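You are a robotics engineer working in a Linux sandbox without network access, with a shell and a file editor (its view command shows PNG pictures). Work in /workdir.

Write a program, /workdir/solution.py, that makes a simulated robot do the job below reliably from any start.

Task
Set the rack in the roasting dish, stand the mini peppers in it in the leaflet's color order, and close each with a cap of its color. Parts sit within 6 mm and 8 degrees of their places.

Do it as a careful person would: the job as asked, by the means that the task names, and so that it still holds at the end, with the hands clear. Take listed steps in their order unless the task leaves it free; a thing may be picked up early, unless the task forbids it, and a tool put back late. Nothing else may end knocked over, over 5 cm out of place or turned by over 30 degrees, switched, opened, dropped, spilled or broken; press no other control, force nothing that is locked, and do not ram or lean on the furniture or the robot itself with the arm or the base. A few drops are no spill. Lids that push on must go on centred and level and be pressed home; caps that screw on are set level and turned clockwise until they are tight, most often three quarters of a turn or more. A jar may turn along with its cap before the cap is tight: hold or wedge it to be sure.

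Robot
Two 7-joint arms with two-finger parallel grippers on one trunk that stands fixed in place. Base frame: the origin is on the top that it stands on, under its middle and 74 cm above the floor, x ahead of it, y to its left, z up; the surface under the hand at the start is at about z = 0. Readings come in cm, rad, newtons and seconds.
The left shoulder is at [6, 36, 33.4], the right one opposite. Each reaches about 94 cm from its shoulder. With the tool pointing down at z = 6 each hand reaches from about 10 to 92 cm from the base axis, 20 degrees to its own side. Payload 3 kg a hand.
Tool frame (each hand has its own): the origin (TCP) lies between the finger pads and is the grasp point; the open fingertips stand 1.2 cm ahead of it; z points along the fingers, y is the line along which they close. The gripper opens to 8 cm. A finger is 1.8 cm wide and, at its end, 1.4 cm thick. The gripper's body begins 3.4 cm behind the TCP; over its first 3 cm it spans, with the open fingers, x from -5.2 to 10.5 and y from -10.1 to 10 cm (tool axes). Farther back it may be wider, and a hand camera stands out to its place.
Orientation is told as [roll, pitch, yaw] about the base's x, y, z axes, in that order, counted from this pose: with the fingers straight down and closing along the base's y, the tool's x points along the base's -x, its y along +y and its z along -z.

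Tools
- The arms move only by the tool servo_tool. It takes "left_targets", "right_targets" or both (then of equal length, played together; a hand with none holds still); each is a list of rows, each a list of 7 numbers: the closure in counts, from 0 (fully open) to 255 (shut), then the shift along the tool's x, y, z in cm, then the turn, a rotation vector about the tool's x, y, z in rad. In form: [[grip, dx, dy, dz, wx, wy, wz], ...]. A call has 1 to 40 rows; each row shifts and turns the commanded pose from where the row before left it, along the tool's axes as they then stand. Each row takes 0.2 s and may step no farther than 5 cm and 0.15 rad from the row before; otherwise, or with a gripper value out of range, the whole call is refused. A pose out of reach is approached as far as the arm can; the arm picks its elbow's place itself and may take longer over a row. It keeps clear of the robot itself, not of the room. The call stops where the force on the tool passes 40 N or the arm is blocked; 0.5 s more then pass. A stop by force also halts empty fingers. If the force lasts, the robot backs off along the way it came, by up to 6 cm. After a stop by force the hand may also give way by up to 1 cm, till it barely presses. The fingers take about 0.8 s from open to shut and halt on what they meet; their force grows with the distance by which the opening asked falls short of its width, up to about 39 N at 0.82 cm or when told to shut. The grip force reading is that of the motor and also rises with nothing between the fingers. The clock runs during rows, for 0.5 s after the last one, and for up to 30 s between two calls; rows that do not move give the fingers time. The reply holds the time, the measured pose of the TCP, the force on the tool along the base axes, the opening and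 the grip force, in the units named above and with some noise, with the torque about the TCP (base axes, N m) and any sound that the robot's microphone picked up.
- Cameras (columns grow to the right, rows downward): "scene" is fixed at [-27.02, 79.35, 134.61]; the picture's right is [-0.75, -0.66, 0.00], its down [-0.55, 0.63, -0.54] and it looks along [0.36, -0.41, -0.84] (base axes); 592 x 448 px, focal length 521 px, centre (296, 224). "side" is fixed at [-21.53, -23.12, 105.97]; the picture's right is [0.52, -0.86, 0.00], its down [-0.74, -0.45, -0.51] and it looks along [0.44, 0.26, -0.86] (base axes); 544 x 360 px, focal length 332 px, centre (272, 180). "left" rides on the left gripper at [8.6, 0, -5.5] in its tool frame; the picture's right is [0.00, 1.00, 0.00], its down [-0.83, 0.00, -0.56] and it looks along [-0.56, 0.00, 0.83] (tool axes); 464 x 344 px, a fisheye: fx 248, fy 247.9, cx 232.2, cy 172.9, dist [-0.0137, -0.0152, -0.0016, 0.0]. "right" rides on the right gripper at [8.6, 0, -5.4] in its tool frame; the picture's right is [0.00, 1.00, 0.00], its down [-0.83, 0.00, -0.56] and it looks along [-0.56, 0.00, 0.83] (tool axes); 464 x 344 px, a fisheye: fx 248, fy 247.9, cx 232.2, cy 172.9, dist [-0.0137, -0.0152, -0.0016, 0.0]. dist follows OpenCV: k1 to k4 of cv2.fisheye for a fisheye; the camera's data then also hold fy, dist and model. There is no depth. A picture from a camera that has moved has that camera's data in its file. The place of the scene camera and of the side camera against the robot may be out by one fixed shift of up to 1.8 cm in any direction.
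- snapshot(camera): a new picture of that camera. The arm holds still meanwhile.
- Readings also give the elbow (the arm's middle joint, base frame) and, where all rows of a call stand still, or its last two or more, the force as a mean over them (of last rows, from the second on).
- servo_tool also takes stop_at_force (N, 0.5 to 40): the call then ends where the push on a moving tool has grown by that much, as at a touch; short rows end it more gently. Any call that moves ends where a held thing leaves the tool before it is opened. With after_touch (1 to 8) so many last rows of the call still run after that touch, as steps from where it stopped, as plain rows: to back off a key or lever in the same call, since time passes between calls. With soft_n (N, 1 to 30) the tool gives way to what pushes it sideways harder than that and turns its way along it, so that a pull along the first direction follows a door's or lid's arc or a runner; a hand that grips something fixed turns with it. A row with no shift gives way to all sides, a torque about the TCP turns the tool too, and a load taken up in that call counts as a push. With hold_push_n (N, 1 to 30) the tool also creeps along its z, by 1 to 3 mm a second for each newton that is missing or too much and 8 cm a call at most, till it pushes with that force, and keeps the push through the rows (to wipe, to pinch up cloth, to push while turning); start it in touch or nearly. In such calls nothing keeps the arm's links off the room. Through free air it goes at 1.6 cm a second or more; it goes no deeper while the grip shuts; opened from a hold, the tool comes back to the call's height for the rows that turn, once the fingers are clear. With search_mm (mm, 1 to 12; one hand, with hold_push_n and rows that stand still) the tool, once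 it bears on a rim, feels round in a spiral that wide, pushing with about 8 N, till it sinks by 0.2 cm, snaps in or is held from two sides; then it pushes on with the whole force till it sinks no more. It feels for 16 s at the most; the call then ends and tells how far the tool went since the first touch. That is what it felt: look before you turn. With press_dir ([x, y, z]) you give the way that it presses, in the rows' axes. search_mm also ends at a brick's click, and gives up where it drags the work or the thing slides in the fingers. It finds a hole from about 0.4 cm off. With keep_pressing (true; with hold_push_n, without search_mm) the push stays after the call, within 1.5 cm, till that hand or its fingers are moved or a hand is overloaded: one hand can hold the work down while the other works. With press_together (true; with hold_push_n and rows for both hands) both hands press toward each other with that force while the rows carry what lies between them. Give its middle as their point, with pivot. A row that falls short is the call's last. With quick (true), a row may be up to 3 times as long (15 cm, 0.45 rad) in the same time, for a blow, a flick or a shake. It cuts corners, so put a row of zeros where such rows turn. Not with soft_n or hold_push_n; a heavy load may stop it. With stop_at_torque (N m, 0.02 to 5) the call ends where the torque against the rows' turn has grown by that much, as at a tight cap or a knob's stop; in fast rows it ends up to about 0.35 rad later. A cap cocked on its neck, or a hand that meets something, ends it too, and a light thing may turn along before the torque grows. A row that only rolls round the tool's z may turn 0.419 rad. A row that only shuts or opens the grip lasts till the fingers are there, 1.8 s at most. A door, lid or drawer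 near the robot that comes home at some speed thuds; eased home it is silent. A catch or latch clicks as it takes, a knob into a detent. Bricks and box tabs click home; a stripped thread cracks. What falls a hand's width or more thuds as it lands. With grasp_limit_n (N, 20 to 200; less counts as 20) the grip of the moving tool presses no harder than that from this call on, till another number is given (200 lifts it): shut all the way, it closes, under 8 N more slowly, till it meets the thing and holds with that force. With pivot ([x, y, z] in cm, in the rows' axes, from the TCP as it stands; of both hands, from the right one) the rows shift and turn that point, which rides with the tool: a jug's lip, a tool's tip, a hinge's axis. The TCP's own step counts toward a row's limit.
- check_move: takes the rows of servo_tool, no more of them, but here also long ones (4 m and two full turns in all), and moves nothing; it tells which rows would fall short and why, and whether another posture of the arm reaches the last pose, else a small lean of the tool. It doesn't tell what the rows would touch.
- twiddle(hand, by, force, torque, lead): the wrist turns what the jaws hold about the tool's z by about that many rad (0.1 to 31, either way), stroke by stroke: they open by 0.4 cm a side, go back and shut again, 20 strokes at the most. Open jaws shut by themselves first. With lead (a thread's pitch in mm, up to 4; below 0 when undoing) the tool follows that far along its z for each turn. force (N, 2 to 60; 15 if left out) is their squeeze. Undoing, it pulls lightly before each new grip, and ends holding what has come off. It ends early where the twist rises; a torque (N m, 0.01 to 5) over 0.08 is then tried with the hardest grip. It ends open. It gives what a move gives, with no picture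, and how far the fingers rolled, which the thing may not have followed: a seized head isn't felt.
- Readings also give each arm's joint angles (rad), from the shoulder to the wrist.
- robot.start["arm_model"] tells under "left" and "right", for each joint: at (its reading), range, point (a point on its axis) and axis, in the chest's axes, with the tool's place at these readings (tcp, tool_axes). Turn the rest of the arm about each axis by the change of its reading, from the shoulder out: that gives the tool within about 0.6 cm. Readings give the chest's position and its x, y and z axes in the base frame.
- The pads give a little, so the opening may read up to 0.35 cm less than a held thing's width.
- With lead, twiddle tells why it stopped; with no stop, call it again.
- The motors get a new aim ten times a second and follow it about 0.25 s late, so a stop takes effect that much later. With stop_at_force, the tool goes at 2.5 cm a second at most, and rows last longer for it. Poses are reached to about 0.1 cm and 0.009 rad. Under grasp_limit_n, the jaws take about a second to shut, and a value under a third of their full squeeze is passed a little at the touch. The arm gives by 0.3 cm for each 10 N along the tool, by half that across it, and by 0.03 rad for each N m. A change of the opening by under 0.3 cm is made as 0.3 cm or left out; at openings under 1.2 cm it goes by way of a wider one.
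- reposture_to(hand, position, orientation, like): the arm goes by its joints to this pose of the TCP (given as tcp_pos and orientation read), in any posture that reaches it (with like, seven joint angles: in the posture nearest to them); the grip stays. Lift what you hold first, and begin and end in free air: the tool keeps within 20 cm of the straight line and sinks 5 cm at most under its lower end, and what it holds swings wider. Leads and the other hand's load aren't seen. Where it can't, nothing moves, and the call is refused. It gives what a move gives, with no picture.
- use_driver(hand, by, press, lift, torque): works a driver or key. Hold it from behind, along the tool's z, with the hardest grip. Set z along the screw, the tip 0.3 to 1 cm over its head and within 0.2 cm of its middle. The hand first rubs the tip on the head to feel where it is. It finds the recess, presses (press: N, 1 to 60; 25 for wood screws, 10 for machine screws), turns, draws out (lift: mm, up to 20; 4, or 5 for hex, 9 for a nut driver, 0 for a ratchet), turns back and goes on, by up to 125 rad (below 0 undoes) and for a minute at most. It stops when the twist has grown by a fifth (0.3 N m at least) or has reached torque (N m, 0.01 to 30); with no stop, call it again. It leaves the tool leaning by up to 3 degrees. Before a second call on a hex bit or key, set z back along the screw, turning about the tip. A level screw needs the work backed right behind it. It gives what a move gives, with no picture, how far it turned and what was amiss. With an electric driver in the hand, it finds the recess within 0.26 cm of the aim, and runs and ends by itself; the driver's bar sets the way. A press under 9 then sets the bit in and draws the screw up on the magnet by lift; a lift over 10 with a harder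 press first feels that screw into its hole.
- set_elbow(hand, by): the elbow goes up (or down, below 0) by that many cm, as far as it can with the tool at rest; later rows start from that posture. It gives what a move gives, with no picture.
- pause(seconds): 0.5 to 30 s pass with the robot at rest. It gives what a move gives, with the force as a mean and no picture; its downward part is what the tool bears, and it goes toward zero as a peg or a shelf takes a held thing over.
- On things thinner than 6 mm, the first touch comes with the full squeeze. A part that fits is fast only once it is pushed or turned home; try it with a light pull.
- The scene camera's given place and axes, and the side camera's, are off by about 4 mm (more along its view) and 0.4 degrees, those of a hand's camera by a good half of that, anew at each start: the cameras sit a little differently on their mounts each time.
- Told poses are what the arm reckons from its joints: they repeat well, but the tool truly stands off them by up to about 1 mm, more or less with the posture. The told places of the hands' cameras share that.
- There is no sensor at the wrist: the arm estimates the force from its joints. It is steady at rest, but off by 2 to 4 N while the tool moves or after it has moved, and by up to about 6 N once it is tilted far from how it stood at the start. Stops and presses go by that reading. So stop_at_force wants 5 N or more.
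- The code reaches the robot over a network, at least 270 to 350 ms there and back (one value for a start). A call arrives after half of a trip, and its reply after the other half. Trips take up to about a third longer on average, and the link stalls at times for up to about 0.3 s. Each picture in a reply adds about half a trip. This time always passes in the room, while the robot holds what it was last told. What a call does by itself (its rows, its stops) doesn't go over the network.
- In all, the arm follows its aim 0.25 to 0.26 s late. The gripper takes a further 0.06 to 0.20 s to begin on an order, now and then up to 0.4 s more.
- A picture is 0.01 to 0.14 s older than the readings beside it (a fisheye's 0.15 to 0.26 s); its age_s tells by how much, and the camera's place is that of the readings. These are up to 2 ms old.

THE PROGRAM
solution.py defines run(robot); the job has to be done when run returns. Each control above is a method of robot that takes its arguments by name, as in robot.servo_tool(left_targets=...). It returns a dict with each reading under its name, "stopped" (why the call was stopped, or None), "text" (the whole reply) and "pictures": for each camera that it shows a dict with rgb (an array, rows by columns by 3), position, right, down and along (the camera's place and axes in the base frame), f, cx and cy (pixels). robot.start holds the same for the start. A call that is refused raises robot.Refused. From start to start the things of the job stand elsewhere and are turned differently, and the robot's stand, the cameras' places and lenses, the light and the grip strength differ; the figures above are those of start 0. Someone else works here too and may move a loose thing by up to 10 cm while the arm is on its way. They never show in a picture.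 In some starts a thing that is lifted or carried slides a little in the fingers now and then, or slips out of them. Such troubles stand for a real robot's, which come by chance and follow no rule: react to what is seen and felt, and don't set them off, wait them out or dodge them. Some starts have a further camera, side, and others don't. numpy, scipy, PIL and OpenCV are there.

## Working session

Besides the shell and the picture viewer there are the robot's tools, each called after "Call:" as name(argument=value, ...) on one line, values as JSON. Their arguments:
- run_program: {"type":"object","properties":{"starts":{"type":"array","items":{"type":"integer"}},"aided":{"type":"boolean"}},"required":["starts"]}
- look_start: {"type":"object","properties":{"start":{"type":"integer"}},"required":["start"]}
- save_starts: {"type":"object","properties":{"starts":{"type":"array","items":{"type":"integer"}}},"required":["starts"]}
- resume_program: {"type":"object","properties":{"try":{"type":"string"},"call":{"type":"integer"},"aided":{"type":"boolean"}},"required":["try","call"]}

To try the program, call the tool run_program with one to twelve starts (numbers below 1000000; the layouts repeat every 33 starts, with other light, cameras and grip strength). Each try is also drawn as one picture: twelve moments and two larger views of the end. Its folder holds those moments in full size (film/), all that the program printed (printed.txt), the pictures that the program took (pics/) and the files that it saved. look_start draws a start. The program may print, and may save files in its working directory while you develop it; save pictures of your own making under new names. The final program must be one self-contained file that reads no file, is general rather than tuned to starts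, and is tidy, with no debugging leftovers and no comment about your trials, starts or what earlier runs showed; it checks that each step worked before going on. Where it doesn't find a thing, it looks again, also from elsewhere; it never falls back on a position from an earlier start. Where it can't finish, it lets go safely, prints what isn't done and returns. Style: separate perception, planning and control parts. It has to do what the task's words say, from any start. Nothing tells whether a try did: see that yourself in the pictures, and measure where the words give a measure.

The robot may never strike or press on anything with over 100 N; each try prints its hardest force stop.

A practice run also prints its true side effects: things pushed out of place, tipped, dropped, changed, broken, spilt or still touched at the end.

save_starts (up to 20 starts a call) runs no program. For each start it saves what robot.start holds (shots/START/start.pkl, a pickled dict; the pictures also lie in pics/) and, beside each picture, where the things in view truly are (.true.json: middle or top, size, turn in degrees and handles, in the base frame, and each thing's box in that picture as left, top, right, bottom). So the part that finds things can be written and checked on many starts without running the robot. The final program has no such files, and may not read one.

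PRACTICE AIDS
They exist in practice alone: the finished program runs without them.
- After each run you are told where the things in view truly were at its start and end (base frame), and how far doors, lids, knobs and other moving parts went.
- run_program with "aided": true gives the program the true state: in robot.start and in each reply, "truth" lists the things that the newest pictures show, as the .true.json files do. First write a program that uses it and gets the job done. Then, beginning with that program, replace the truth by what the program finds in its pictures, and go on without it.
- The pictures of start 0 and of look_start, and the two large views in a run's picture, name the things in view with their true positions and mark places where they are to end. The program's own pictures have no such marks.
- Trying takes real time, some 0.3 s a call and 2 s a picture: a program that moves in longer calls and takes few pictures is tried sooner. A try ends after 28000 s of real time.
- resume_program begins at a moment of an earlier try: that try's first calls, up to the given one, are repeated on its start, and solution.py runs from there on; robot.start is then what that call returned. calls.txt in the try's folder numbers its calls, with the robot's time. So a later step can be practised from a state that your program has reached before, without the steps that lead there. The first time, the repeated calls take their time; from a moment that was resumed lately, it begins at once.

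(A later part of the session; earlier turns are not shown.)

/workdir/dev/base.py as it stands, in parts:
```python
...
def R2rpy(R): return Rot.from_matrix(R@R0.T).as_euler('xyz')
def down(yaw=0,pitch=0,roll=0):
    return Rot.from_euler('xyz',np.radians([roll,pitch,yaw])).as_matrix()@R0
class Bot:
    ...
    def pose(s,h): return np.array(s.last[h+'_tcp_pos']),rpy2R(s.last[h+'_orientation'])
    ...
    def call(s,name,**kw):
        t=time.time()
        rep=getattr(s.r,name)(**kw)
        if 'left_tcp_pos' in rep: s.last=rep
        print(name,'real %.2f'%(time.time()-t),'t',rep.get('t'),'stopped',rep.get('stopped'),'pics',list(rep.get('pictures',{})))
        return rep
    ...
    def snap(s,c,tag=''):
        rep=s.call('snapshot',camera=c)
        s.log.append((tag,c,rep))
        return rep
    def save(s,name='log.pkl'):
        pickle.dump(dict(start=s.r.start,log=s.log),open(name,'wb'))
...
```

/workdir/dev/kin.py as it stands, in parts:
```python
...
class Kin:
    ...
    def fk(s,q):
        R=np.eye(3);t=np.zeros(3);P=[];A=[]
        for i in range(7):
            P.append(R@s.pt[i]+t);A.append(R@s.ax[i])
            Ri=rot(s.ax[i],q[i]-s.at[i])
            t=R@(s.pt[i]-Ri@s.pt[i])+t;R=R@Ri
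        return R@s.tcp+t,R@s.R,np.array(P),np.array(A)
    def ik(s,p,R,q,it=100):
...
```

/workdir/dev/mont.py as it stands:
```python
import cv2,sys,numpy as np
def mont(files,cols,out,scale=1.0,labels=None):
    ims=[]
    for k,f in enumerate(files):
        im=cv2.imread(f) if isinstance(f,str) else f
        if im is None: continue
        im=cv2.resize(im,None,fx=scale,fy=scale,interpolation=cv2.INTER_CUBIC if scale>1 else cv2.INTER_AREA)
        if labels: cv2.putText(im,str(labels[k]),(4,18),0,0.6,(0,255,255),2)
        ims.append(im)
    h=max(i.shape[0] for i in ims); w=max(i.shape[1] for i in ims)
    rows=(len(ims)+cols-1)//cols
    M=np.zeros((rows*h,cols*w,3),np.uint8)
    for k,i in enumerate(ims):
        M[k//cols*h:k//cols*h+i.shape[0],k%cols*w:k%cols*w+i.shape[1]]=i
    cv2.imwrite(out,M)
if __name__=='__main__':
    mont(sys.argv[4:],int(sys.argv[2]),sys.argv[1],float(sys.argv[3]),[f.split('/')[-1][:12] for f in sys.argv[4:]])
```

```bash
cd /workdir; grep -v "^snapshot" runs/005_start6/printed.txt | sed 's/pics \[\]//; s/servo_tool real//' | cut -c1-230 | paste - - | head -42
```

```text
 0.76 t 1.5 stopped None 	   left err [-0.04  0.01 -0.06] [0.    0.004 0.   ] q [0.421, -0.501, 0.195, 2.44, 0.098, 1.194, 0.559] F [-1.5, -0.8, 2.1]
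 1.46 t 4.8 stopped None 	   left err [-0.03  0.04  0.13] [ 0.002 -0.     0.002] q [0.003, -0.569, -0.541, 2.635, -0.328, 1.033, -0.295] F [-0.9, -0.2, 0.6]
 0.85 t 6.6 stopped None 	   left err [-0.01  0.04 -0.05] [ 0.002 -0.001 -0.   ] q [0.187, 0.117, -0.632, 2.616, 0.164, 0.438, -0.59] F [-2.2, -0.5, 0.7]
 0.56 t 8.3 stopped None 	  gap 6.19 gf 0.1 F [-2.4, -0.5, 0.7]
 1.23 t 10.4 stopped None 	   left err [-0.05  0.03  0.  ] [0. 0. 0.] q [-0.042, 0.421, -0.316, 2.543, 0.578, 0.234, -0.897] F [0.3, -0.4, 1.9]
 1.67 t 13.1 stopped None 	  gap 4.5 gf 17.5 F [0.5, -0.5, 1.9]
 1.48 t 14.9 stopped None 	   left err [ 0.06 -0.08 -0.03] [ 0.    -0.007  0.   ] q [0.194, 0.115, -0.635, 2.615, 0.152, 0.445, -0.576] F [0.2, -1.0, 0.3]
 2.22 t 18.1 stopped None 	   left err [ 0.06 -0.05  0.03] [-0.004  0.001 -0.007] q [0.119, -0.867, -0.482, 2.943, -0.424, 1.047, -0.503] F [-1.0, 0.3, -0.4]
 3.34 t 21.7 stopped None 	   left err [-0.29  0.1   0.04] [0.003 0.003 0.001] q [0.972, -0.328, -0.113, 2.62, -0.051, 0.841, -0.675] F [-0.4, 0.4, 0.6]
 1.24 t 23.3 stopped None 	   right err [-0.06 -0.02  0.03] [0.003 0.006 0.003] q [0.178, -0.597, 0.129, 2.672, 0.077, 1.058, -0.098] F [0.2, 0.6, 0.6]
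 3.53 t 26.8 stopped stopped in row 10 (right hand): the arm was blocked (forearm on something outside); the commanded pose is now the measured one 	   right err [ 2.87 -6.38  0.34] [ 0.291 -0.2    0.387] q [0.745, -0.745, -0.236, 2.962, 0.644, 0.517, -1.084] F [0.0, 1.8, 0.5]
 1.27 t 28.6 stopped stopped in row 3 (right hand): the arm was blocked; the commanded pose is now the measured one 	   right err [ 2.22 -8.72  0.25] [ 0.229 -0.148  0.295] q [0.904, -0.719, -0.312, 2.957, 0.749, 0.429, -1.232] F [0.3, 1.8, 0.3]
 0.91 t 30.0 stopped stopped in row 2 (right hand): the arm was blocked (forearm on something outside); the commanded pose is now the measured one 	   right err [ 2.25 -3.75  0.26] [ 0.229 -0.147  0.294] q [0.904, -0.719, -0.314, 2.957, 0.75, 0.428, -1.234] F [0.3, 1.5, 0.2]
 1.89 t 32.2 stopped None 	   left err [-0.01  0.    0.  ] [-0.001 -0.    -0.002] q [1.66, -0.578, -0.827, 2.861, 0.85, 0.141, -1.592] F [0.3, -1.0, 1.6]
 2.01 t 34.2 stopped None 	   left err [-0.01 -0.01 -0.05] [-0.002 -0.002  0.003] q [1.089, -0.372, -0.255, 2.742, 0.284, 0.517, -0.963] F [0.0, -1.7, 0.8]
 2.28 t 37.5 stopped None 	   right err [-0.01 -0.01 -0.02] [ 0.003 -0.001  0.   ] q [0.113, -0.483, 0.209, 2.777, 0.127, 0.845, -0.134] F [-0.5, -0.5, -1.4]
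 3.09 t 41.2 stopped None 	   left err [-0.05 -0.04 -0.06] [0.003 0.004 0.001] q [-0.003, -0.838, -0.36, 2.957, -0.309, 1.009, -0.607] F [-1.9, -0.2, 0.2]
 1.79 t 43.2 stopped None 	   left err [-0.01 -0.02  0.02] [ 0.002 -0.004 -0.002] q [0.065, 0.105, -0.515, 2.616, 0.12, 0.442, -0.555] F [-0.4, -0.6, 1.0]
 1.90 t 45.6 stopped None 	   left err [0.05 0.   0.02] [-0.005  0.002 -0.   ] q [-0.122, 0.408, -0.253, 2.553, 0.471, 0.209, -0.817] F [-0.3, -0.6, 2.7]
 0.95 t 46.8 stopped None 	  gap 6.19 gf 0.1 F [-1.1, -0.5, 0.5]
 1.19 t 48.2 stopped None 	   left err [ 0.03  0.09 -0.05] [ 0.003 -0.002 -0.   ] q [0.066, 0.108, -0.518, 2.615, 0.131, 0.438, -0.567] F [-0.8, -0.6, 0.2]
 1.12 t 50.2 stopped None 	   left err [ 0.03 -0.06  0.06] [-0.004  0.004  0.002] q [-0.328, -0.346, -0.623, 2.99, -0.449, 0.471, -0.171] F [-0.1, -0.4, 1.2]
 1.37 t 52.8 stopped None 	   left err [-0.05  0.   -0.02] [0.    0.    0.003] q [-0.347, 0.195, -0.264, 2.902, 0.796, 0.07, -1.054] F [-1.7, -0.8, 1.1]
 0.79 t 55.0 stopped None 	  gap 0.0 gf 34.4 F [-1.7, -0.8, 1.1]
 0.80 t 56.8 stopped None 	   left err [-0.02 -0.02 -0.05] [ 0.001 -0.002 -0.002] q [-0.14, -0.271, -0.843, 2.979, -0.543, 0.4, -0.106] F [-0.5, -0.2, 0.1]
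pause real 0.86 t 59.0 stopped None 	[-0.3, 0.0, 0.2] [0.01, -0.1, -0.14]
 0.97 t 60.8 stopped None 	   left err [ 0.01 -0.04  0.02] [-0.001 -0.003 -0.002] q [0.101, -0.332, -0.798, 3.032, -0.62, 0.417, 0.26] F [-0.4, 0.2, 0.8]
 0.72 t 62.4 stopped None 	   left err [-0.03 28.2   0.03] [0. 0. 0.] q [0.403, -0.504, -1.124, 3.032, -0.963, 0.56, 0.567] F [-0.2, -0.2, -0.6]
 1.56 t 66.0 stopped None 	   right err [-0.04  0.04 -0.01] [0.    0.007 0.001] q [0.721, -0.255, -0.07, 2.978, 1.665, 0.518, -2.477] F [-0.9, 2.1, -0.4]
 1.51 t 69.7 stopped None 	   right err [ 0.17 -0.09 -0.01] [-0.002 -0.01   0.   ] q [-0.127, -0.511, 0.456, 2.761, 0.291, 0.876, -0.264] F [-1.9, -1.9, -0.9]
 0.77 t 70.7 stopped None 	   left err [-0.03 28.2   5.04] [ 0.003 -0.001  0.   ] q [0.401, -0.504, -1.124, 3.032, -0.96, 0.56, 0.564] F [-0.1, 0.2, -0.6]
 3.88 t 79.9 stopped None 	 4.09 t 88.7 stopped None 
 2.37 t 93.1 stopped None 	   left err [1.000e-02 2.814e+01 8.040e+00] [ 0.003 -0.001  0.   ] q [0.403, -0.504, -1.122, 3.033, -0.96, 0.559, 0.565] F [-0.1, 0.1, 0.0]
 0.85 t 95.3 stopped None 	  gap 7.99 gf 0.1 F [-0.1, 0.1, 0.0]
 0.87 t 96.3 stopped None 	   left err [ 1.000e-02  2.814e+01 -5.970e+00] [ 0.003 -0.001  0.   ] q [0.403, -0.503, -1.122, 3.033, -0.96, 0.559, 0.565] F [-0.1, 0.0, 0.0]
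 0.84 t 98.5 stopped None 	   right err [-0.01 -0.02 -0.08] [ 0.004  0.003 -0.005] q [0.168, -0.55, 0.635, 3.002, 0.391, 0.911, -0.305] F [1.1, -1.4, -0.9]
 1.08 t 101.4 stopped None 	   right err [0.05 0.09 0.1 ] [-0.004 -0.004  0.006] q [-0.103, 0.035, 0.75, 3.004, -0.082, 0.375, 0.037] F [2.2, 1.9, 0.1]
 1.42 t 104.6 stopped None 	  gap 4.82 gf 18.6 F [2.2, 0.9, 0.6]
 1.26 t 106.5 stopped None 	   right err [-0.03 -0.04  0.  ] [-0.001 -0.001  0.002] q [0.129, -0.567, 0.677, 2.998, 0.431, 0.927, -0.333] F [0.2, -0.8, -2.0]
 2.24 t 109.0 stopped None 	   right err [-0.01  0.05 -0.03] [ 0.004 -0.001 -0.004] q [0.01, -0.239, 0.81, 2.41, 0.208, 1.175, -0.026] F [-0.4, 0.4, -2.0]
 1.16 t 109.9 stopped None 	   left err [ -1.39  27.03 -17.97] [ 0.002 -0.002 -0.698] q [0.403, -0.503, -1.122, 3.033, -0.96, 0.559, 0.565] F [-0.6, 0.0, 0.7]
 1.20 t 110.9 stopped None 	   left err [ -1.39  39.04 -15.97] [-0.649 -0.93  -1.743] q [0.403, -0.503, -1.122, 3.033, -0.96, 0.559, 0.565] F [-0.6, -0.1, 0.7]
```

View /workdir/runs/005_start6/film.png

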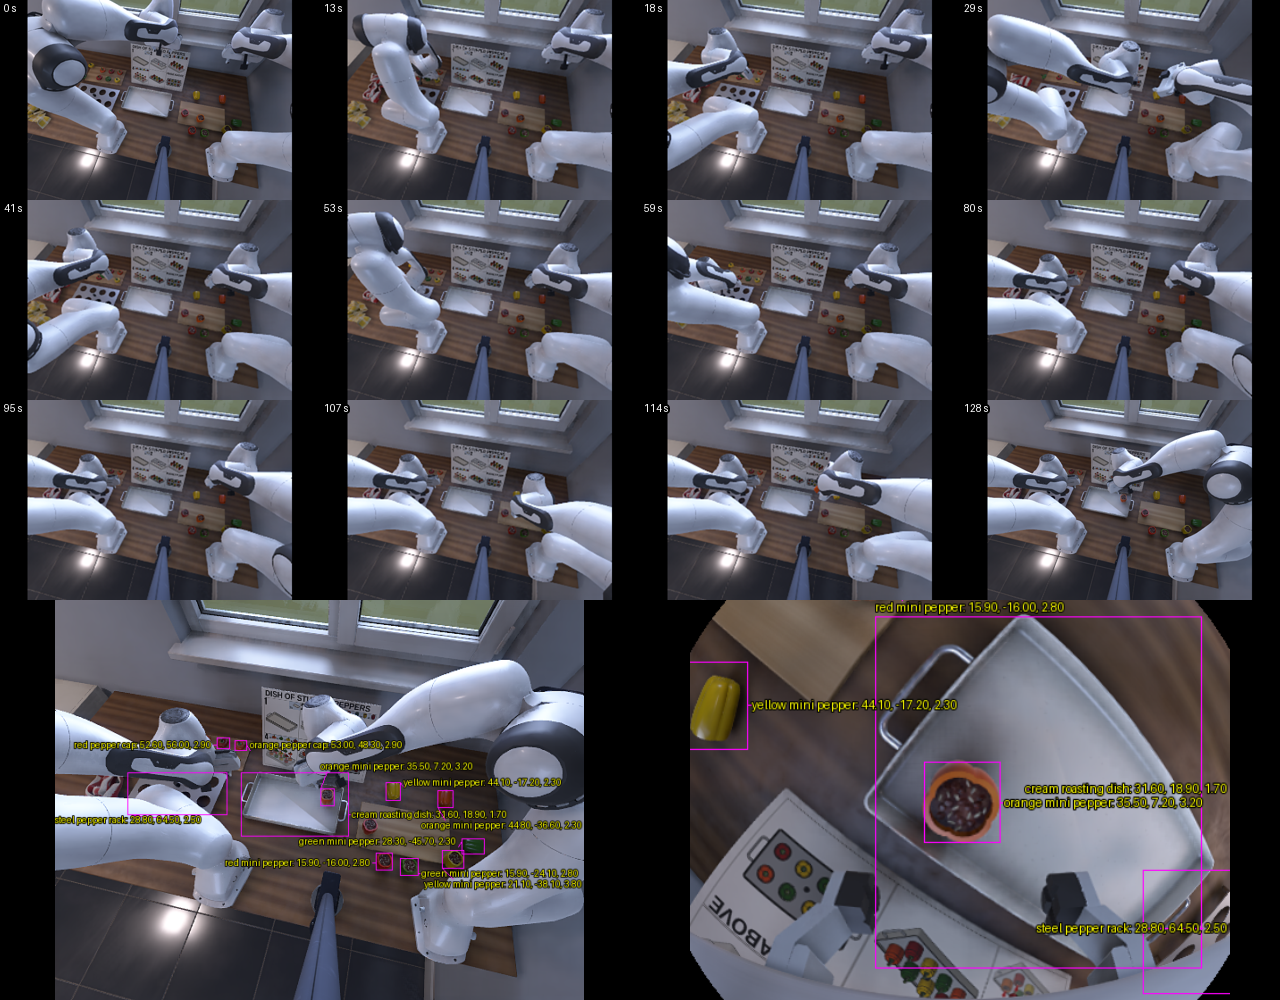

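```bash
cd /workdir; cat > dev/showlog.py <<'E'
import sys,pickle,cv2;sys.path.insert(0,'dev')
from mont import mont
L=pickle.load(open(sys.argv[1]+'/log.pkl','rb'))['log']
sel=[int(a) for a in sys.argv[4:]] or range(len(L))
mont([L[i][2]['pictures'][L[i][1]]['rgb'][:,:,::-1].copy() for i in sel],int(sys.argv[2]),'view/a.png',float(sys.argv[3]),[f'{i} {L[i][0]}' for i in sel])
print([(i,l[0]) for i,l in enumerate(L)])
E
python3 dev/showlog.py runs/005_start6 3 1.2 1 2 3 4 6 7 8 18 19
```

```text
[(0, 'open'), (1, 'atcap'), (2, 'capheld'), (3, 'capheld2'), (4, 'capside'), (5, 'capside'), (6, 'capunder'), (7, 'capunder'), (8, 'rack'), (9, 'rack'), (10, 'rackheld'), (11, 'rackheld'), (12, 'rackheld'), (13, 'rackside'), (14, 'rackheld'), (15, 'rackin'), (16, 'rackin'), (17, 'pep'), (18, 'pep'), (19, 'pepheld'), (20, 'pepheld'), (21, 'pepside'), (22, 'pepunder'), (23, 'pepover'), (24, 'pepin'), (25, 'pepin')]
```

View /workdir/view/a.png

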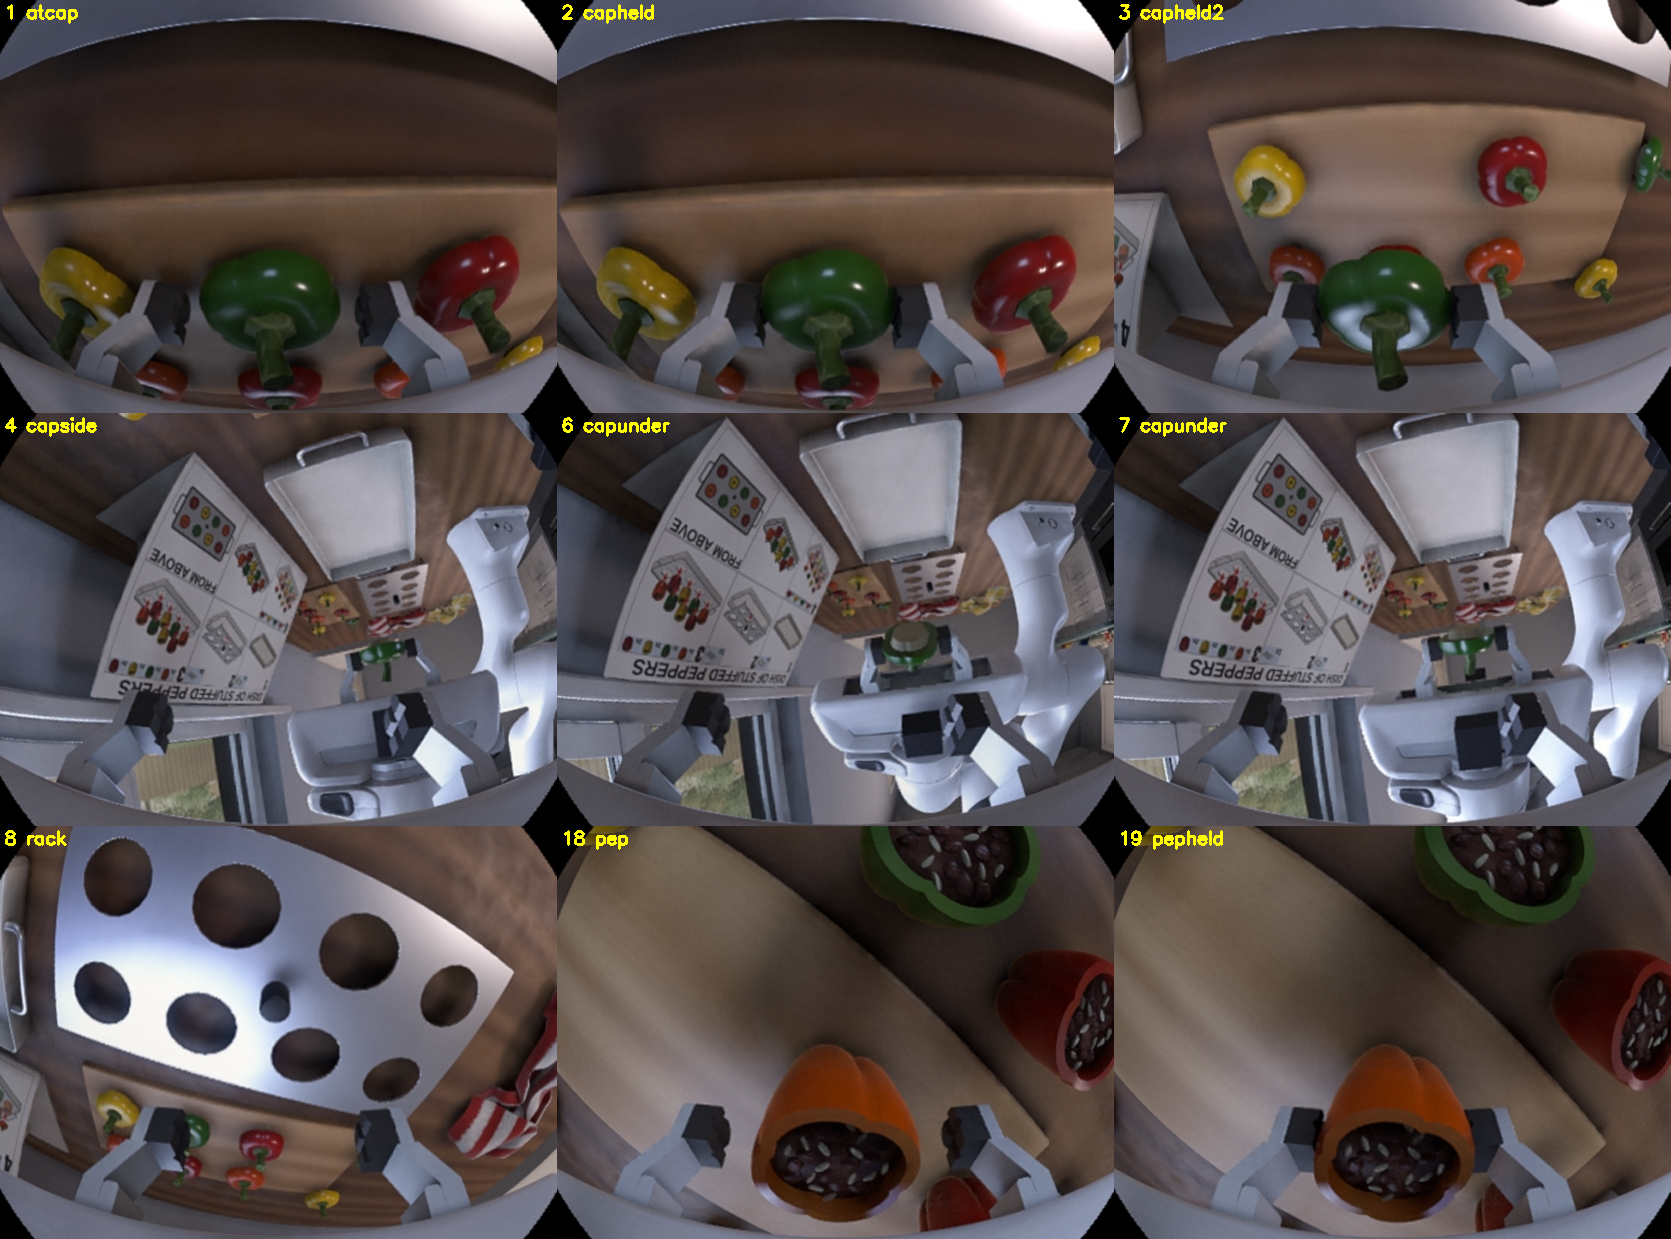

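```bash
cd /workdir; python3 - <<'E'
import sys,pickle,cv2;sys.path.insert(0,'dev')
from mont import mont
L=pickle.load(open('runs/005_start6/log.pkl','rb'))['log']
g=lambda i:L[i][2]['pictures'][L[i][1]]['rgb'][:,:,::-1]
mont([cv2.rotate(g(4)[165:245,270:370],cv2.ROTATE_180),cv2.rotate(g(6)[155:235,245:345],cv2.ROTATE_180),cv2.rotate(g(7)[155:235,245:345],cv2.ROTATE_180)],3,'view/a.png',6)
E
cat > dev/t2.py <<'E'
import sys;sys.path.insert(0,'dev')
from kin import *; from base import *
st=pickle.load(open('shots/6/start.pkl','rb'))
np.set_printoptions(precision=3,suppress=True,linewidth=160)
def follow(K,q,p,R,n=40,W=np.ones(7)):
    q=np.array(q);p0,R0_,_,_=K.fk(q);rv=Rot.from_matrix(R0_.T@R).as_rotvec()
    for k in range(1,n+1):
        pk=p0+(p-p0)*k/n;Rk=R0_@Rot.from_rotvec(rv*k/n).as_matrix()
        for _ in range(3):
            pp,RR,P,A=K.fk(q)
            e=np.r_[(pk-pp)/30,Rot.from_matrix(Rk@RR.T).as_rotvec()]
            J=np.r_[np.cross(A,pp-P).T/30,A.T]
            q=q+np.linalg.pinv(J)@e
    return q
L=Kin(st,'left');K=Kin(st,'right')
seq=[st['left_joint angles'],[0.421, -0.501, 0.195, 2.44, 0.098, 1.194, 0.559],[0.003, -0.569, -0.541, 2.635, -0.328, 1.033, -0.295],[0.187, 0.117, -0.632, 2.616, 0.164, 0.438, -0.59],[-0.042, 0.421, -0.316, 2.543, 0.578, 0.234, -0.897],[0.194, 0.115, -0.635, 2.615, 0.152, 0.445, -0.576],[0.119, -0.867, -0.482, 2.943, -0.424, 1.047, -0.503],[0.972, -0.328, -0.113, 2.62, -0.051, 0.841, -0.675],[1.66, -0.578, -0.827, 2.861, 0.85, 0.141, -1.592],[1.089, -0.372, -0.255, 2.742, 0.284, 0.517, -0.963],[-0.003, -0.838, -0.36, 2.957, -0.309, 1.009, -0.607],[0.065, 0.105, -0.515, 2.616, 0.12, 0.442, -0.555]]
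for a,b in zip(seq,seq[1:]):
    p,R,_,_=L.fk(b); print(follow(L,a,p,R)-b)
for q in [[0.745, -0.745, -0.236, 2.962, 0.644, 0.517, -1.084],[0.904, -0.719, -0.312, 2.957, 0.749, 0.429, -1.232]]:
    print(K.fk(q)[2][[2,3,4]].ravel())
E
python3 dev/t2.py
```

```text
[ 0.006  0.001 -0.005  0.    -0.003 -0.     0.003]
[ 0.012 -0.004 -0.011 -0.001 -0.008  0.002  0.007]
[ 0.004  0.    -0.004 -0.     0.001  0.    -0.001]
[ 0.005  0.001 -0.004 -0.001  0.006  0.001 -0.005]
[ 0.001  0.    -0.001 -0.     0.     0.    -0.   ]
[-0.034  0.012  0.036  0.003  0.032 -0.011 -0.026]
[ 0.017 -0.001 -0.017 -0.    -0.007  0.     0.006]
[ 0.015 -0.012 -0.022  0.006 -0.048 -0.012  0.035]
[ 0.014 -0.002 -0.016  0.001 -0.011 -0.002  0.008]
[-0.004  0.001  0.005  0.     0.004 -0.001 -0.003]
[ 0.001  0.    -0.001 -0.     0.     0.    -0.   ]
[ -9.734 -50.537  56.655  -4.08  -47.958  62.089  24.252 -26.588  45.275]
[ -6.857 -52.368  57.205  -1.201 -49.291  62.37   23.922 -24.888  44.612]
```

View /workdir/view/a.png

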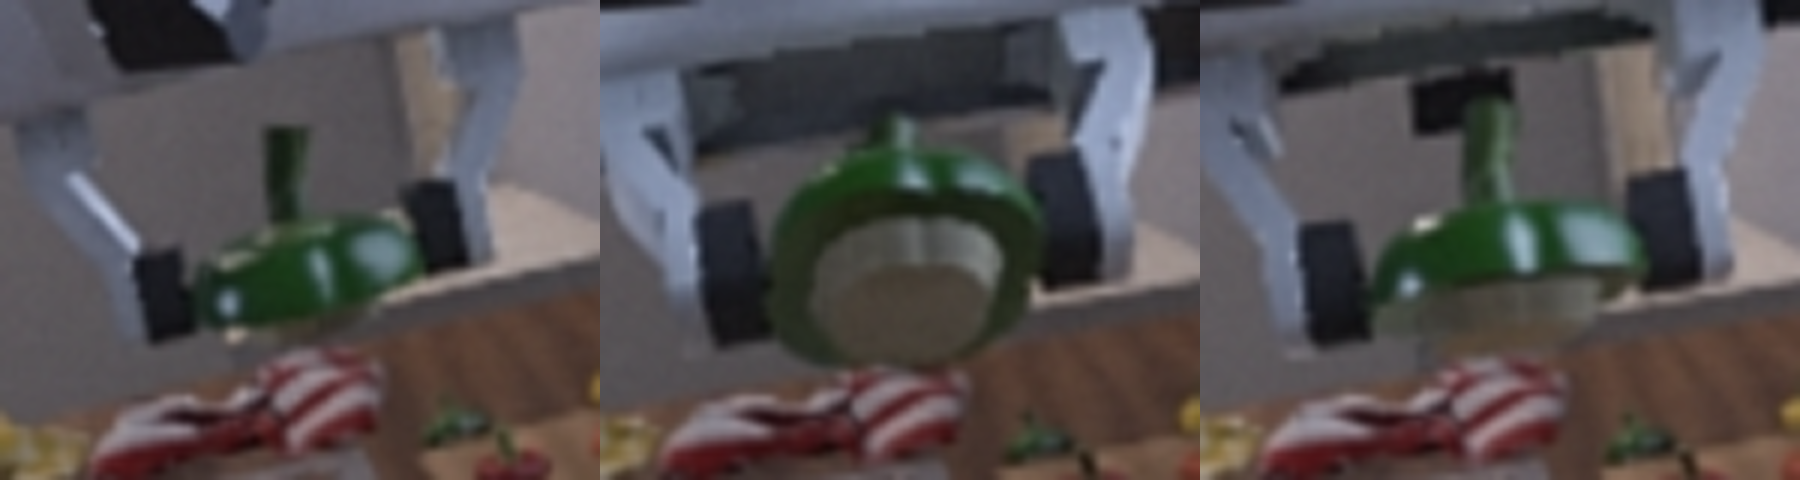

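```bash
cd /workdir; cat > dev/cam.py <<'E'
import numpy as np,cv2
class Cam:
    def __init__(s,p):
        s.rgb=p['rgb'];s.pos=np.array(p['position'],float)
        M=np.array([p['right'],p['down'],p['along']],float);u,_,v=np.linalg.svd(M);s.M=u@v
        s.f=np.array([p['f'],p.get('fy',p['f'])]);s.c=np.array([p['cx'],p['cy']]);s.k=p.get('dist') if p.get('model')=='fisheye' else None
    def proj(s,P):
        X=(np.asarray(P,float)-s.pos)@s.M.T
        if s.k is None: return X[...,:2]/np.maximum(X[...,2:],1e-3)*s.f+s.c
        r=np.linalg.norm(X[...,:2],axis=-1,keepdims=True)+1e-9;th=np.arctan2(r,X[...,2:]);t2=th*th;k=s.k
        return X[...,:2]/r*th*(1+t2*(k[0]+t2*(k[1]+t2*(k[2]+t2*k[3]))))*s.f+s.c
    def ray(s,uv):
        x=(np.asarray(uv,float)-s.c)/s.f
        if s.k is None: d=np.concatenate([x,np.ones_like(x[...,:1])],-1)
        else:
            rd=np.linalg.norm(x,axis=-1,keepdims=True)+1e-9;th=rd.copy();k=s.k
            for _ in range(8):
                t2=th*th;th=rd/(1+t2*(k[0]+t2*(k[1]+t2*(k[2]+t2*k[3]))))
            d=np.concatenate([x/rd*np.sin(th),np.cos(th)],-1)
        d=d@s.M;return d/np.linalg.norm(d,axis=-1,keepdims=True)
    def at(s,uv,z):
        d=s.ray(uv);return s.pos+d*((z-s.pos[2])/d[...,2:])
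    def ortho(s,x0,x1,y0,y1,z,res,grid=0):
        xs=np.arange(x1,x0,-res);ys=np.arange(y1,y0,-res)
        X,Y=np.meshgrid(xs,ys,indexing='ij');P=np.stack([X,Y,np.full_like(X,z,dtype=float)],-1)
        uv=s.proj(P).astype(np.float32)
        bad=((P-s.pos)@s.M[2])<0.1*np.linalg.norm(P-s.pos,axis=-1);uv[bad]=-10
        im=cv2.remap(s.rgb[:,:,::-1].copy(),uv[...,0],uv[...,1],cv2.INTER_LINEAR)
        if grid:
            for x in np.arange(np.ceil(x0/grid)*grid,x1,grid):
                r=int(round((x1-x)/res));im[r:r+1,::3]=(255,255,0);cv2.putText(im,'%g'%x,(2,r-2),0,0.4,(0,255,255),1)
            for y in np.arange(np.ceil(y0/grid)*grid,y1,grid):
                c=int(round((y1-y)/res));im[::3,c:c+1]=(255,255,0);cv2.putText(im,'%g'%y,(c+2,12),0,0.4,(0,255,255),1)
        return im
E
python3 - <<'E'
import sys,pickle;sys.path.insert(0,'dev')
from cam import *;from mont import mont
ims=[];S=[0,2,5,6,13,17,19,25,12,30,1,28]
for i in S:
    s=pickle.load(open(f'shots/{i}/start.pkl','rb'))
    im=Cam(s['pictures']['right']).ortho(35,90,-85,10,0,0.2,10);ims.append(cv2.convertScaleAbs(im,alpha=1.5))
mont(ims,4,'view/a.png',1,S)
E
```

```text
(no output)
```

View /workdir/view/a.png

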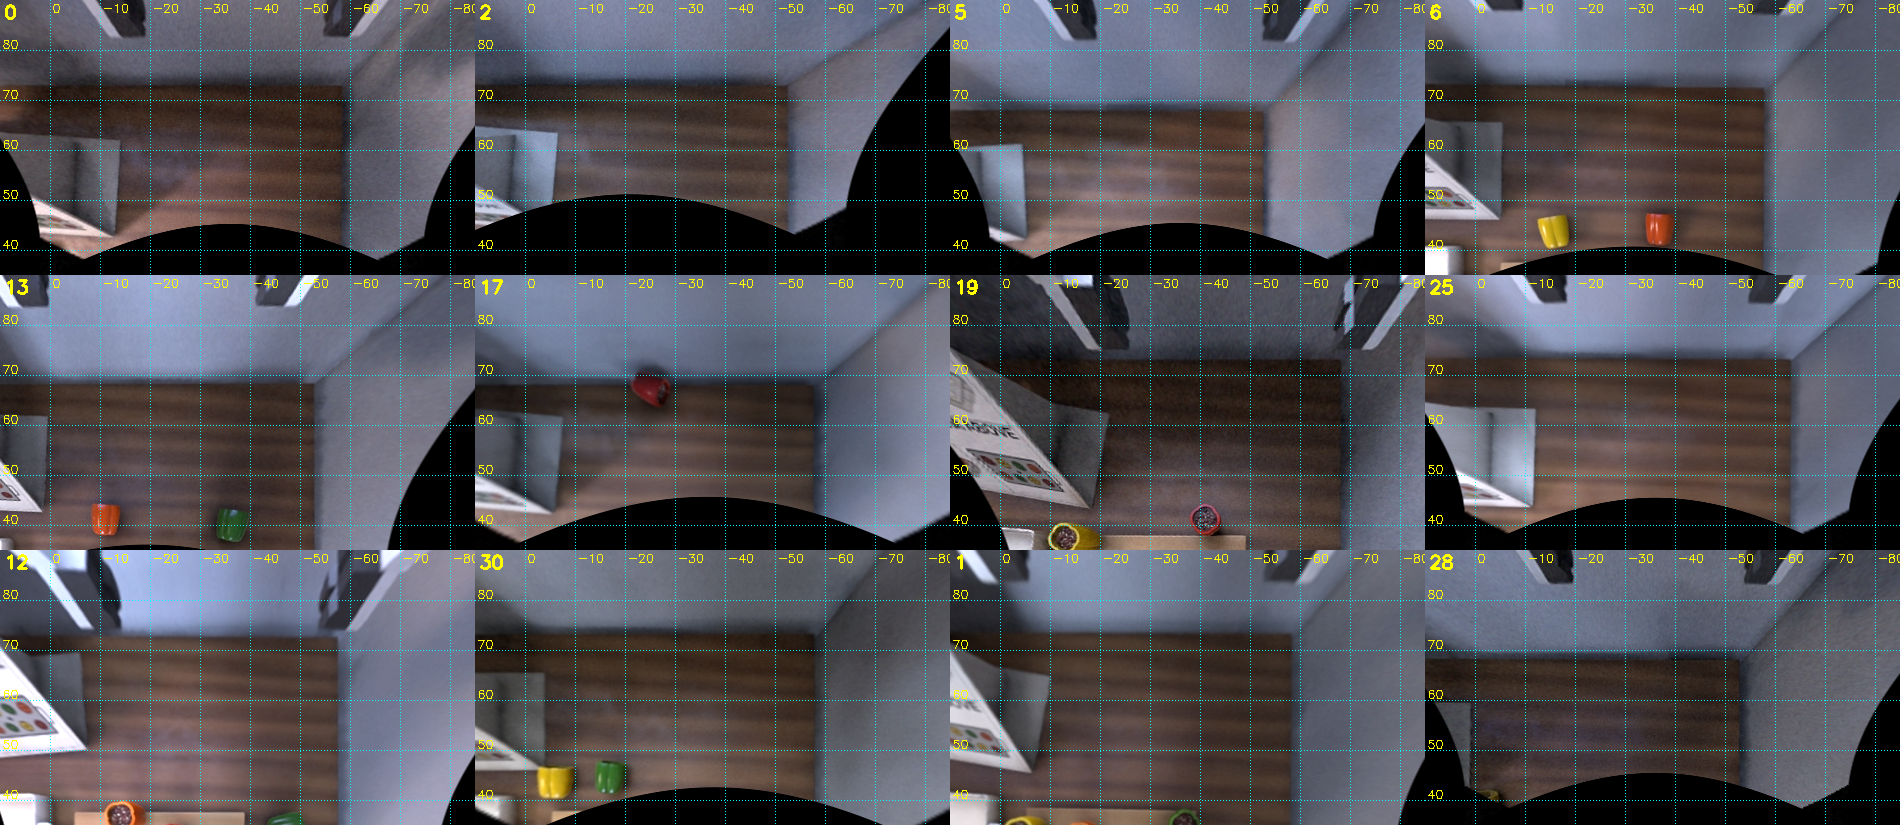

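```bash
cd /workdir; cat > dev/wire.py <<'E'
import sys,pickle;sys.path.insert(0,'dev')
from cam import *;from mont import mont
def line(im,c,a,b,col,sc):
    P=np.linspace(a,b,40);uv=(c.proj(P)+0.5)*sc-0.5;ok=((P-c.pos)@c.M[2])>0.2*np.linalg.norm(P-c.pos,axis=1)
    for i in range(39):
        if ok[i] and ok[i+1]: cv2.line(im,tuple((uv[i]*16).astype(int)),tuple((uv[i+1]*16).astype(int)),col,1,cv2.LINE_AA,4)
def box(im,c,lo,hi,col,sc):
    for ax in range(3):
        for i in (0,1):
            for j in (0,1):
                a=np.array(lo,float);o=[k for k in range(3) if k!=ax]
                a[o[0]]=(lo,hi)[i][o[0]];a[o[1]]=(lo,hi)[j][o[1]];b=a.copy();b[ax]=hi[ax];line(im,c,a,b,col,sc)
def tri(obs):
    A=np.zeros((3,3));b=np.zeros(3)
    for c,uv in obs:
        d=c.ray(np.array(uv,float));N=np.eye(3)-np.outer(d,d);A+=N;b+=N@c.pos
    p=np.linalg.solve(A,b);return p,[np.round(c.proj(p)-uv,1) for c,uv in obs]
def shot(i,n): return Cam(pickle.load(open(f'shots/{i}/start.pkl','rb'))['pictures'][n])
E
python3 - <<'E'
import sys;sys.path.insert(0,'dev')
from wire import *
np.set_printoptions(precision=1,suppress=True)
# sill left front top corner
print('sill L',tri([(shot(1,'scene'),(638-592,264)),(shot(3,'scene'),(28,655-448)),(shot(6,'side'),(62,912-720)),(shot(8,'side'),(1180-1088,998-720))]))
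print('sill R',tri([(shot(1,'scene'),(778-592,14)),(shot(6,'scene'),(478,1005-896)),(shot(8,'scene'),(1657-1184,1040-896))]))
print('leaf TL',tri([(shot(6,'scene'),(231,993-896)),(shot(6,'side'),(204,842-720))]))
print('leaf TR',tri([(shot(6,'scene'),(364,1012-896)),(shot(6,'side'),(258,783-720))]))
print('leaf BL',tri([(shot(6,'scene'),(233,1083-896)),(shot(6,'side'),(256,921-720))]))
print('leaf BR',tri([(shot(6,'scene'),(347,1101-896)),(shot(6,'side'),(288,855-720))]))
ims=[]
for i,n in [(6,'scene'),(6,'side'),(1,'side'),(3,'side'),(0,'side'),(6,'left')]:
    c=shot(i,n);sc=1.1;im=cv2.resize(c.rgb[:,:,::-1],None,fx=sc,fy=sc)
    box(im,c,(64,-30,21),(73,86,24),(0,255,255),sc)
    box(im,c,(-8,-58,0),(73,130,0),(0,255,0),sc)
    box(im,c,(-5,-5,0),(8,5,10),(255,0,255),sc);line(im,c,(0,0,0),(0,0,100),(255,0,255),sc)
    for s in (1,-1): box(im,c,(6-15.5,36*s-9.5,0),(6+7.2,36*s+9.5,14),(255,255,0),sc)
    ims.append(im)
mont(ims,3,'view/a.png',1)
E
```

```text
sill L (array([74.2, 74.4, 29.5]), [array([1.4, 5.2]), array([-4.6, -5.7]), array([ 2.4, -0.4]), array([1.6, 0.8])])
sill R (array([ 72. , -34.4,  29.8]), [array([ 9.2, 11.8]), array([ -6.3, -14.7]), array([12.7,  0.8])])
leaf TL (array([60.6, 36.3, 26.6]), [array([ 0.1, -1. ]), array([0.7, 0.8])])
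leaf TR (array([57.5, -4.4, 29.2]), [array([ 0.1, -0.3]), array([0.1, 0.2])])
leaf BL (array([45.6, 36.4, -0.5]), [array([ 0.4, -1.3]), array([1.2, 0.9])])
leaf BR (array([45.7, -5.7, -0.4]), [array([-0.1,  0.2]), array([-0.2, -0.1])])
```

View /workdir/view/a.png

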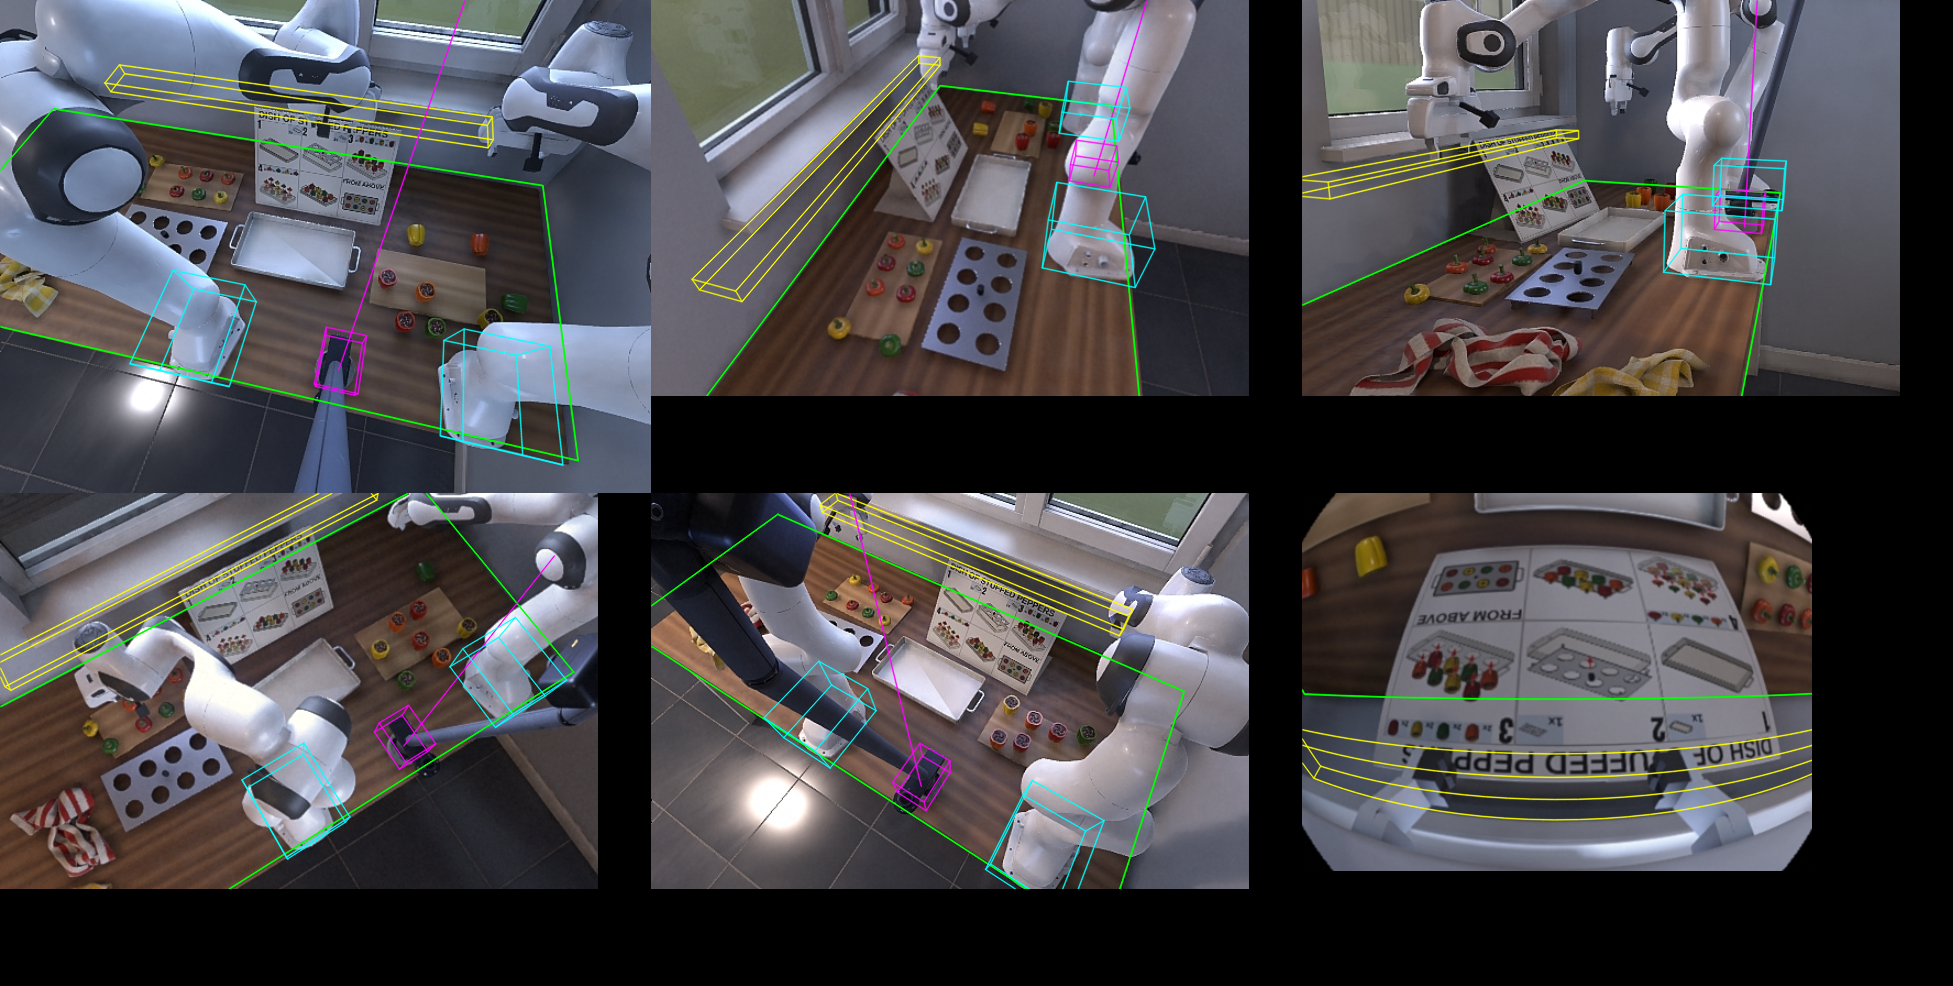

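```bash
cd /workdir; cat > dev/e3.py <<'E'
def run(robot):
    np.set_printoptions(precision=2,suppress=True,linewidth=160)
    b=Bot(robot);K={h:Kin(robot.start,h) for h in('left','right')}
    def go(h,p,R,seed):
        q=K[h].ik(np.array(p,float),R,seed)
        if q is None: print('no ik',p);return
        q0=np.array(b.last[h+'_joint angles']);t0=b.last['t']
        try:
            r=b.call('reposture_to',hand=h,position=[float(x) for x in p],orientation=[float(x) for x in R2rpy(R)],like=[float(x) for x in q])
        except robot.Refused as e:
            print('REFUSED',p,e);return
        pp,RR=b.pose(h)
        print('  ',h,p,'dq %.2f dt %.1f'%(np.abs(q-q0).max(),r['t']-t0),'qerr',np.array(r[h+'_joint angles'])-q,'perr',pp-p,[l for l in r['text'].split('\n') if not l.startswith(('left','right','chest','t:','head'))])
    go('left',[38,25,38],down(-20),[0.3,-0.5,0,2.4,0,1.2,0])
    go('left',[36,10,20],down(-40,10),[0.7,0,0,2.4,0,0.8,0])
    go('left',[36,10,20],down(-40,10),[0.0,0,0.7,2.4,0,0.8,0])
    go('left',[36,10,20],down(-40,10),[1.5,0,-0.8,2.4,0,0.8,0])
    go('left',[34,15,8],down(-40,10),[0.7,0,0,2.4,0,0.8,0])
    go('left',[34,15,5],down(-40,10),[0.7,0,0,2.4,0,0.8,0])
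    go('left',[34,15,20],down(-40,10),[0.7,0,0,2.4,0,0.8,0])
    go('left',[33,60,14],down(0,25),[-0.7,0,0,2.4,0,0.8,0]);b.snap('left','rack')
    go('left',[33,60,14],down(90,20),[-0.7,0,0,2.4,0,0.8,0]);b.snap('left','rack')
    go('left',[40,56,14],down(0,-25),[-0.7,0,0,2.4,0,0.8,0]);b.snap('left','caps')
    go('left',[48,50,14],down(-90,0),[-0.7,0,0,2.4,0,0.8,0]);b.snap('left','caps')
    go('left',[50,66,14],down(90,0),[-0.7,0,0,2.4,0,0.8,0]);b.snap('left','caps')
    go('left',[36,30,16],down(0,0),[0.2,0,0,2.4,0,0.8,0])
    go('left',[32,14,16],down(0,0),[0.7,0,0,2.4,0,0.8,0])
    go('right',[34,-14,26],down(90,-40),[0.2,0,0,2.4,0,0.8,0]);b.snap('right','hand')
    go('right',[34,-12,16],down(90,-50),[0.2,0,0,2.4,0,0.8,0]);b.snap('right','hand')
    go('left',[32,14,16],down(-90,0),[0.7,0,0,2.4,0,0.8,0]);b.snap('right','hand')
    go('left',[32,14,16],down(-170,0),[0.7,0,0,2.4,0,0.8,2]);b.snap('right','hand')
    go('left',[32,14,16],down(-135,0),[0.7,0,0,2.4,0,0.8,2]);b.snap('right','hand')
    b.snap('scene');b.snap('side')
    go('left',[36,30,20],down(0,0),[0.2,0,0,2.4,0,0.8,0])
    go('right',[44,-20,20],down(0,0),[0.2,0,0,2.4,0,0.8,0])
    go('right',[55,-35,25],down(-30,-20),[0.2,0,0,2.4,0,0.8,0]);b.snap('right','corner')
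    go('right',[37,-19,8],down(0,-20),[0.2,0,0,2.4,0,0.8,0]);b.snap('right','lying')
    go('right',[46,-26,10],down(90,0),[0.2,0,0,2.4,0,0.8,0]);b.snap('right','lying')
    go('right',[40,-20,12],down(170,0),[0.2,0,0,2.4,0,0.8,-2.5]);b.snap('right','lying')
    go('right',[30,-36,22],down(0,40),[0.0,0,0,2.4,0,0.8,0]);b.snap('right','near')
    go('right',[22,-38,12],down(0,45),[0.0,0,0,2.4,0,0.8,0]);b.snap('right','near')
    b.snap('scene');b.snap('side')
    b.save()
E
sed -i 's/s.log.append((tag,c,rep))/rep["state"]={k:v for k,v in s.last.items() if k not in ("pictures","truth")}; s.log.append((tag,c,rep))/' dev/base.py
cat dev/base.py dev/kin.py dev/e3.py > solution.py
```

```text
(no output)
```

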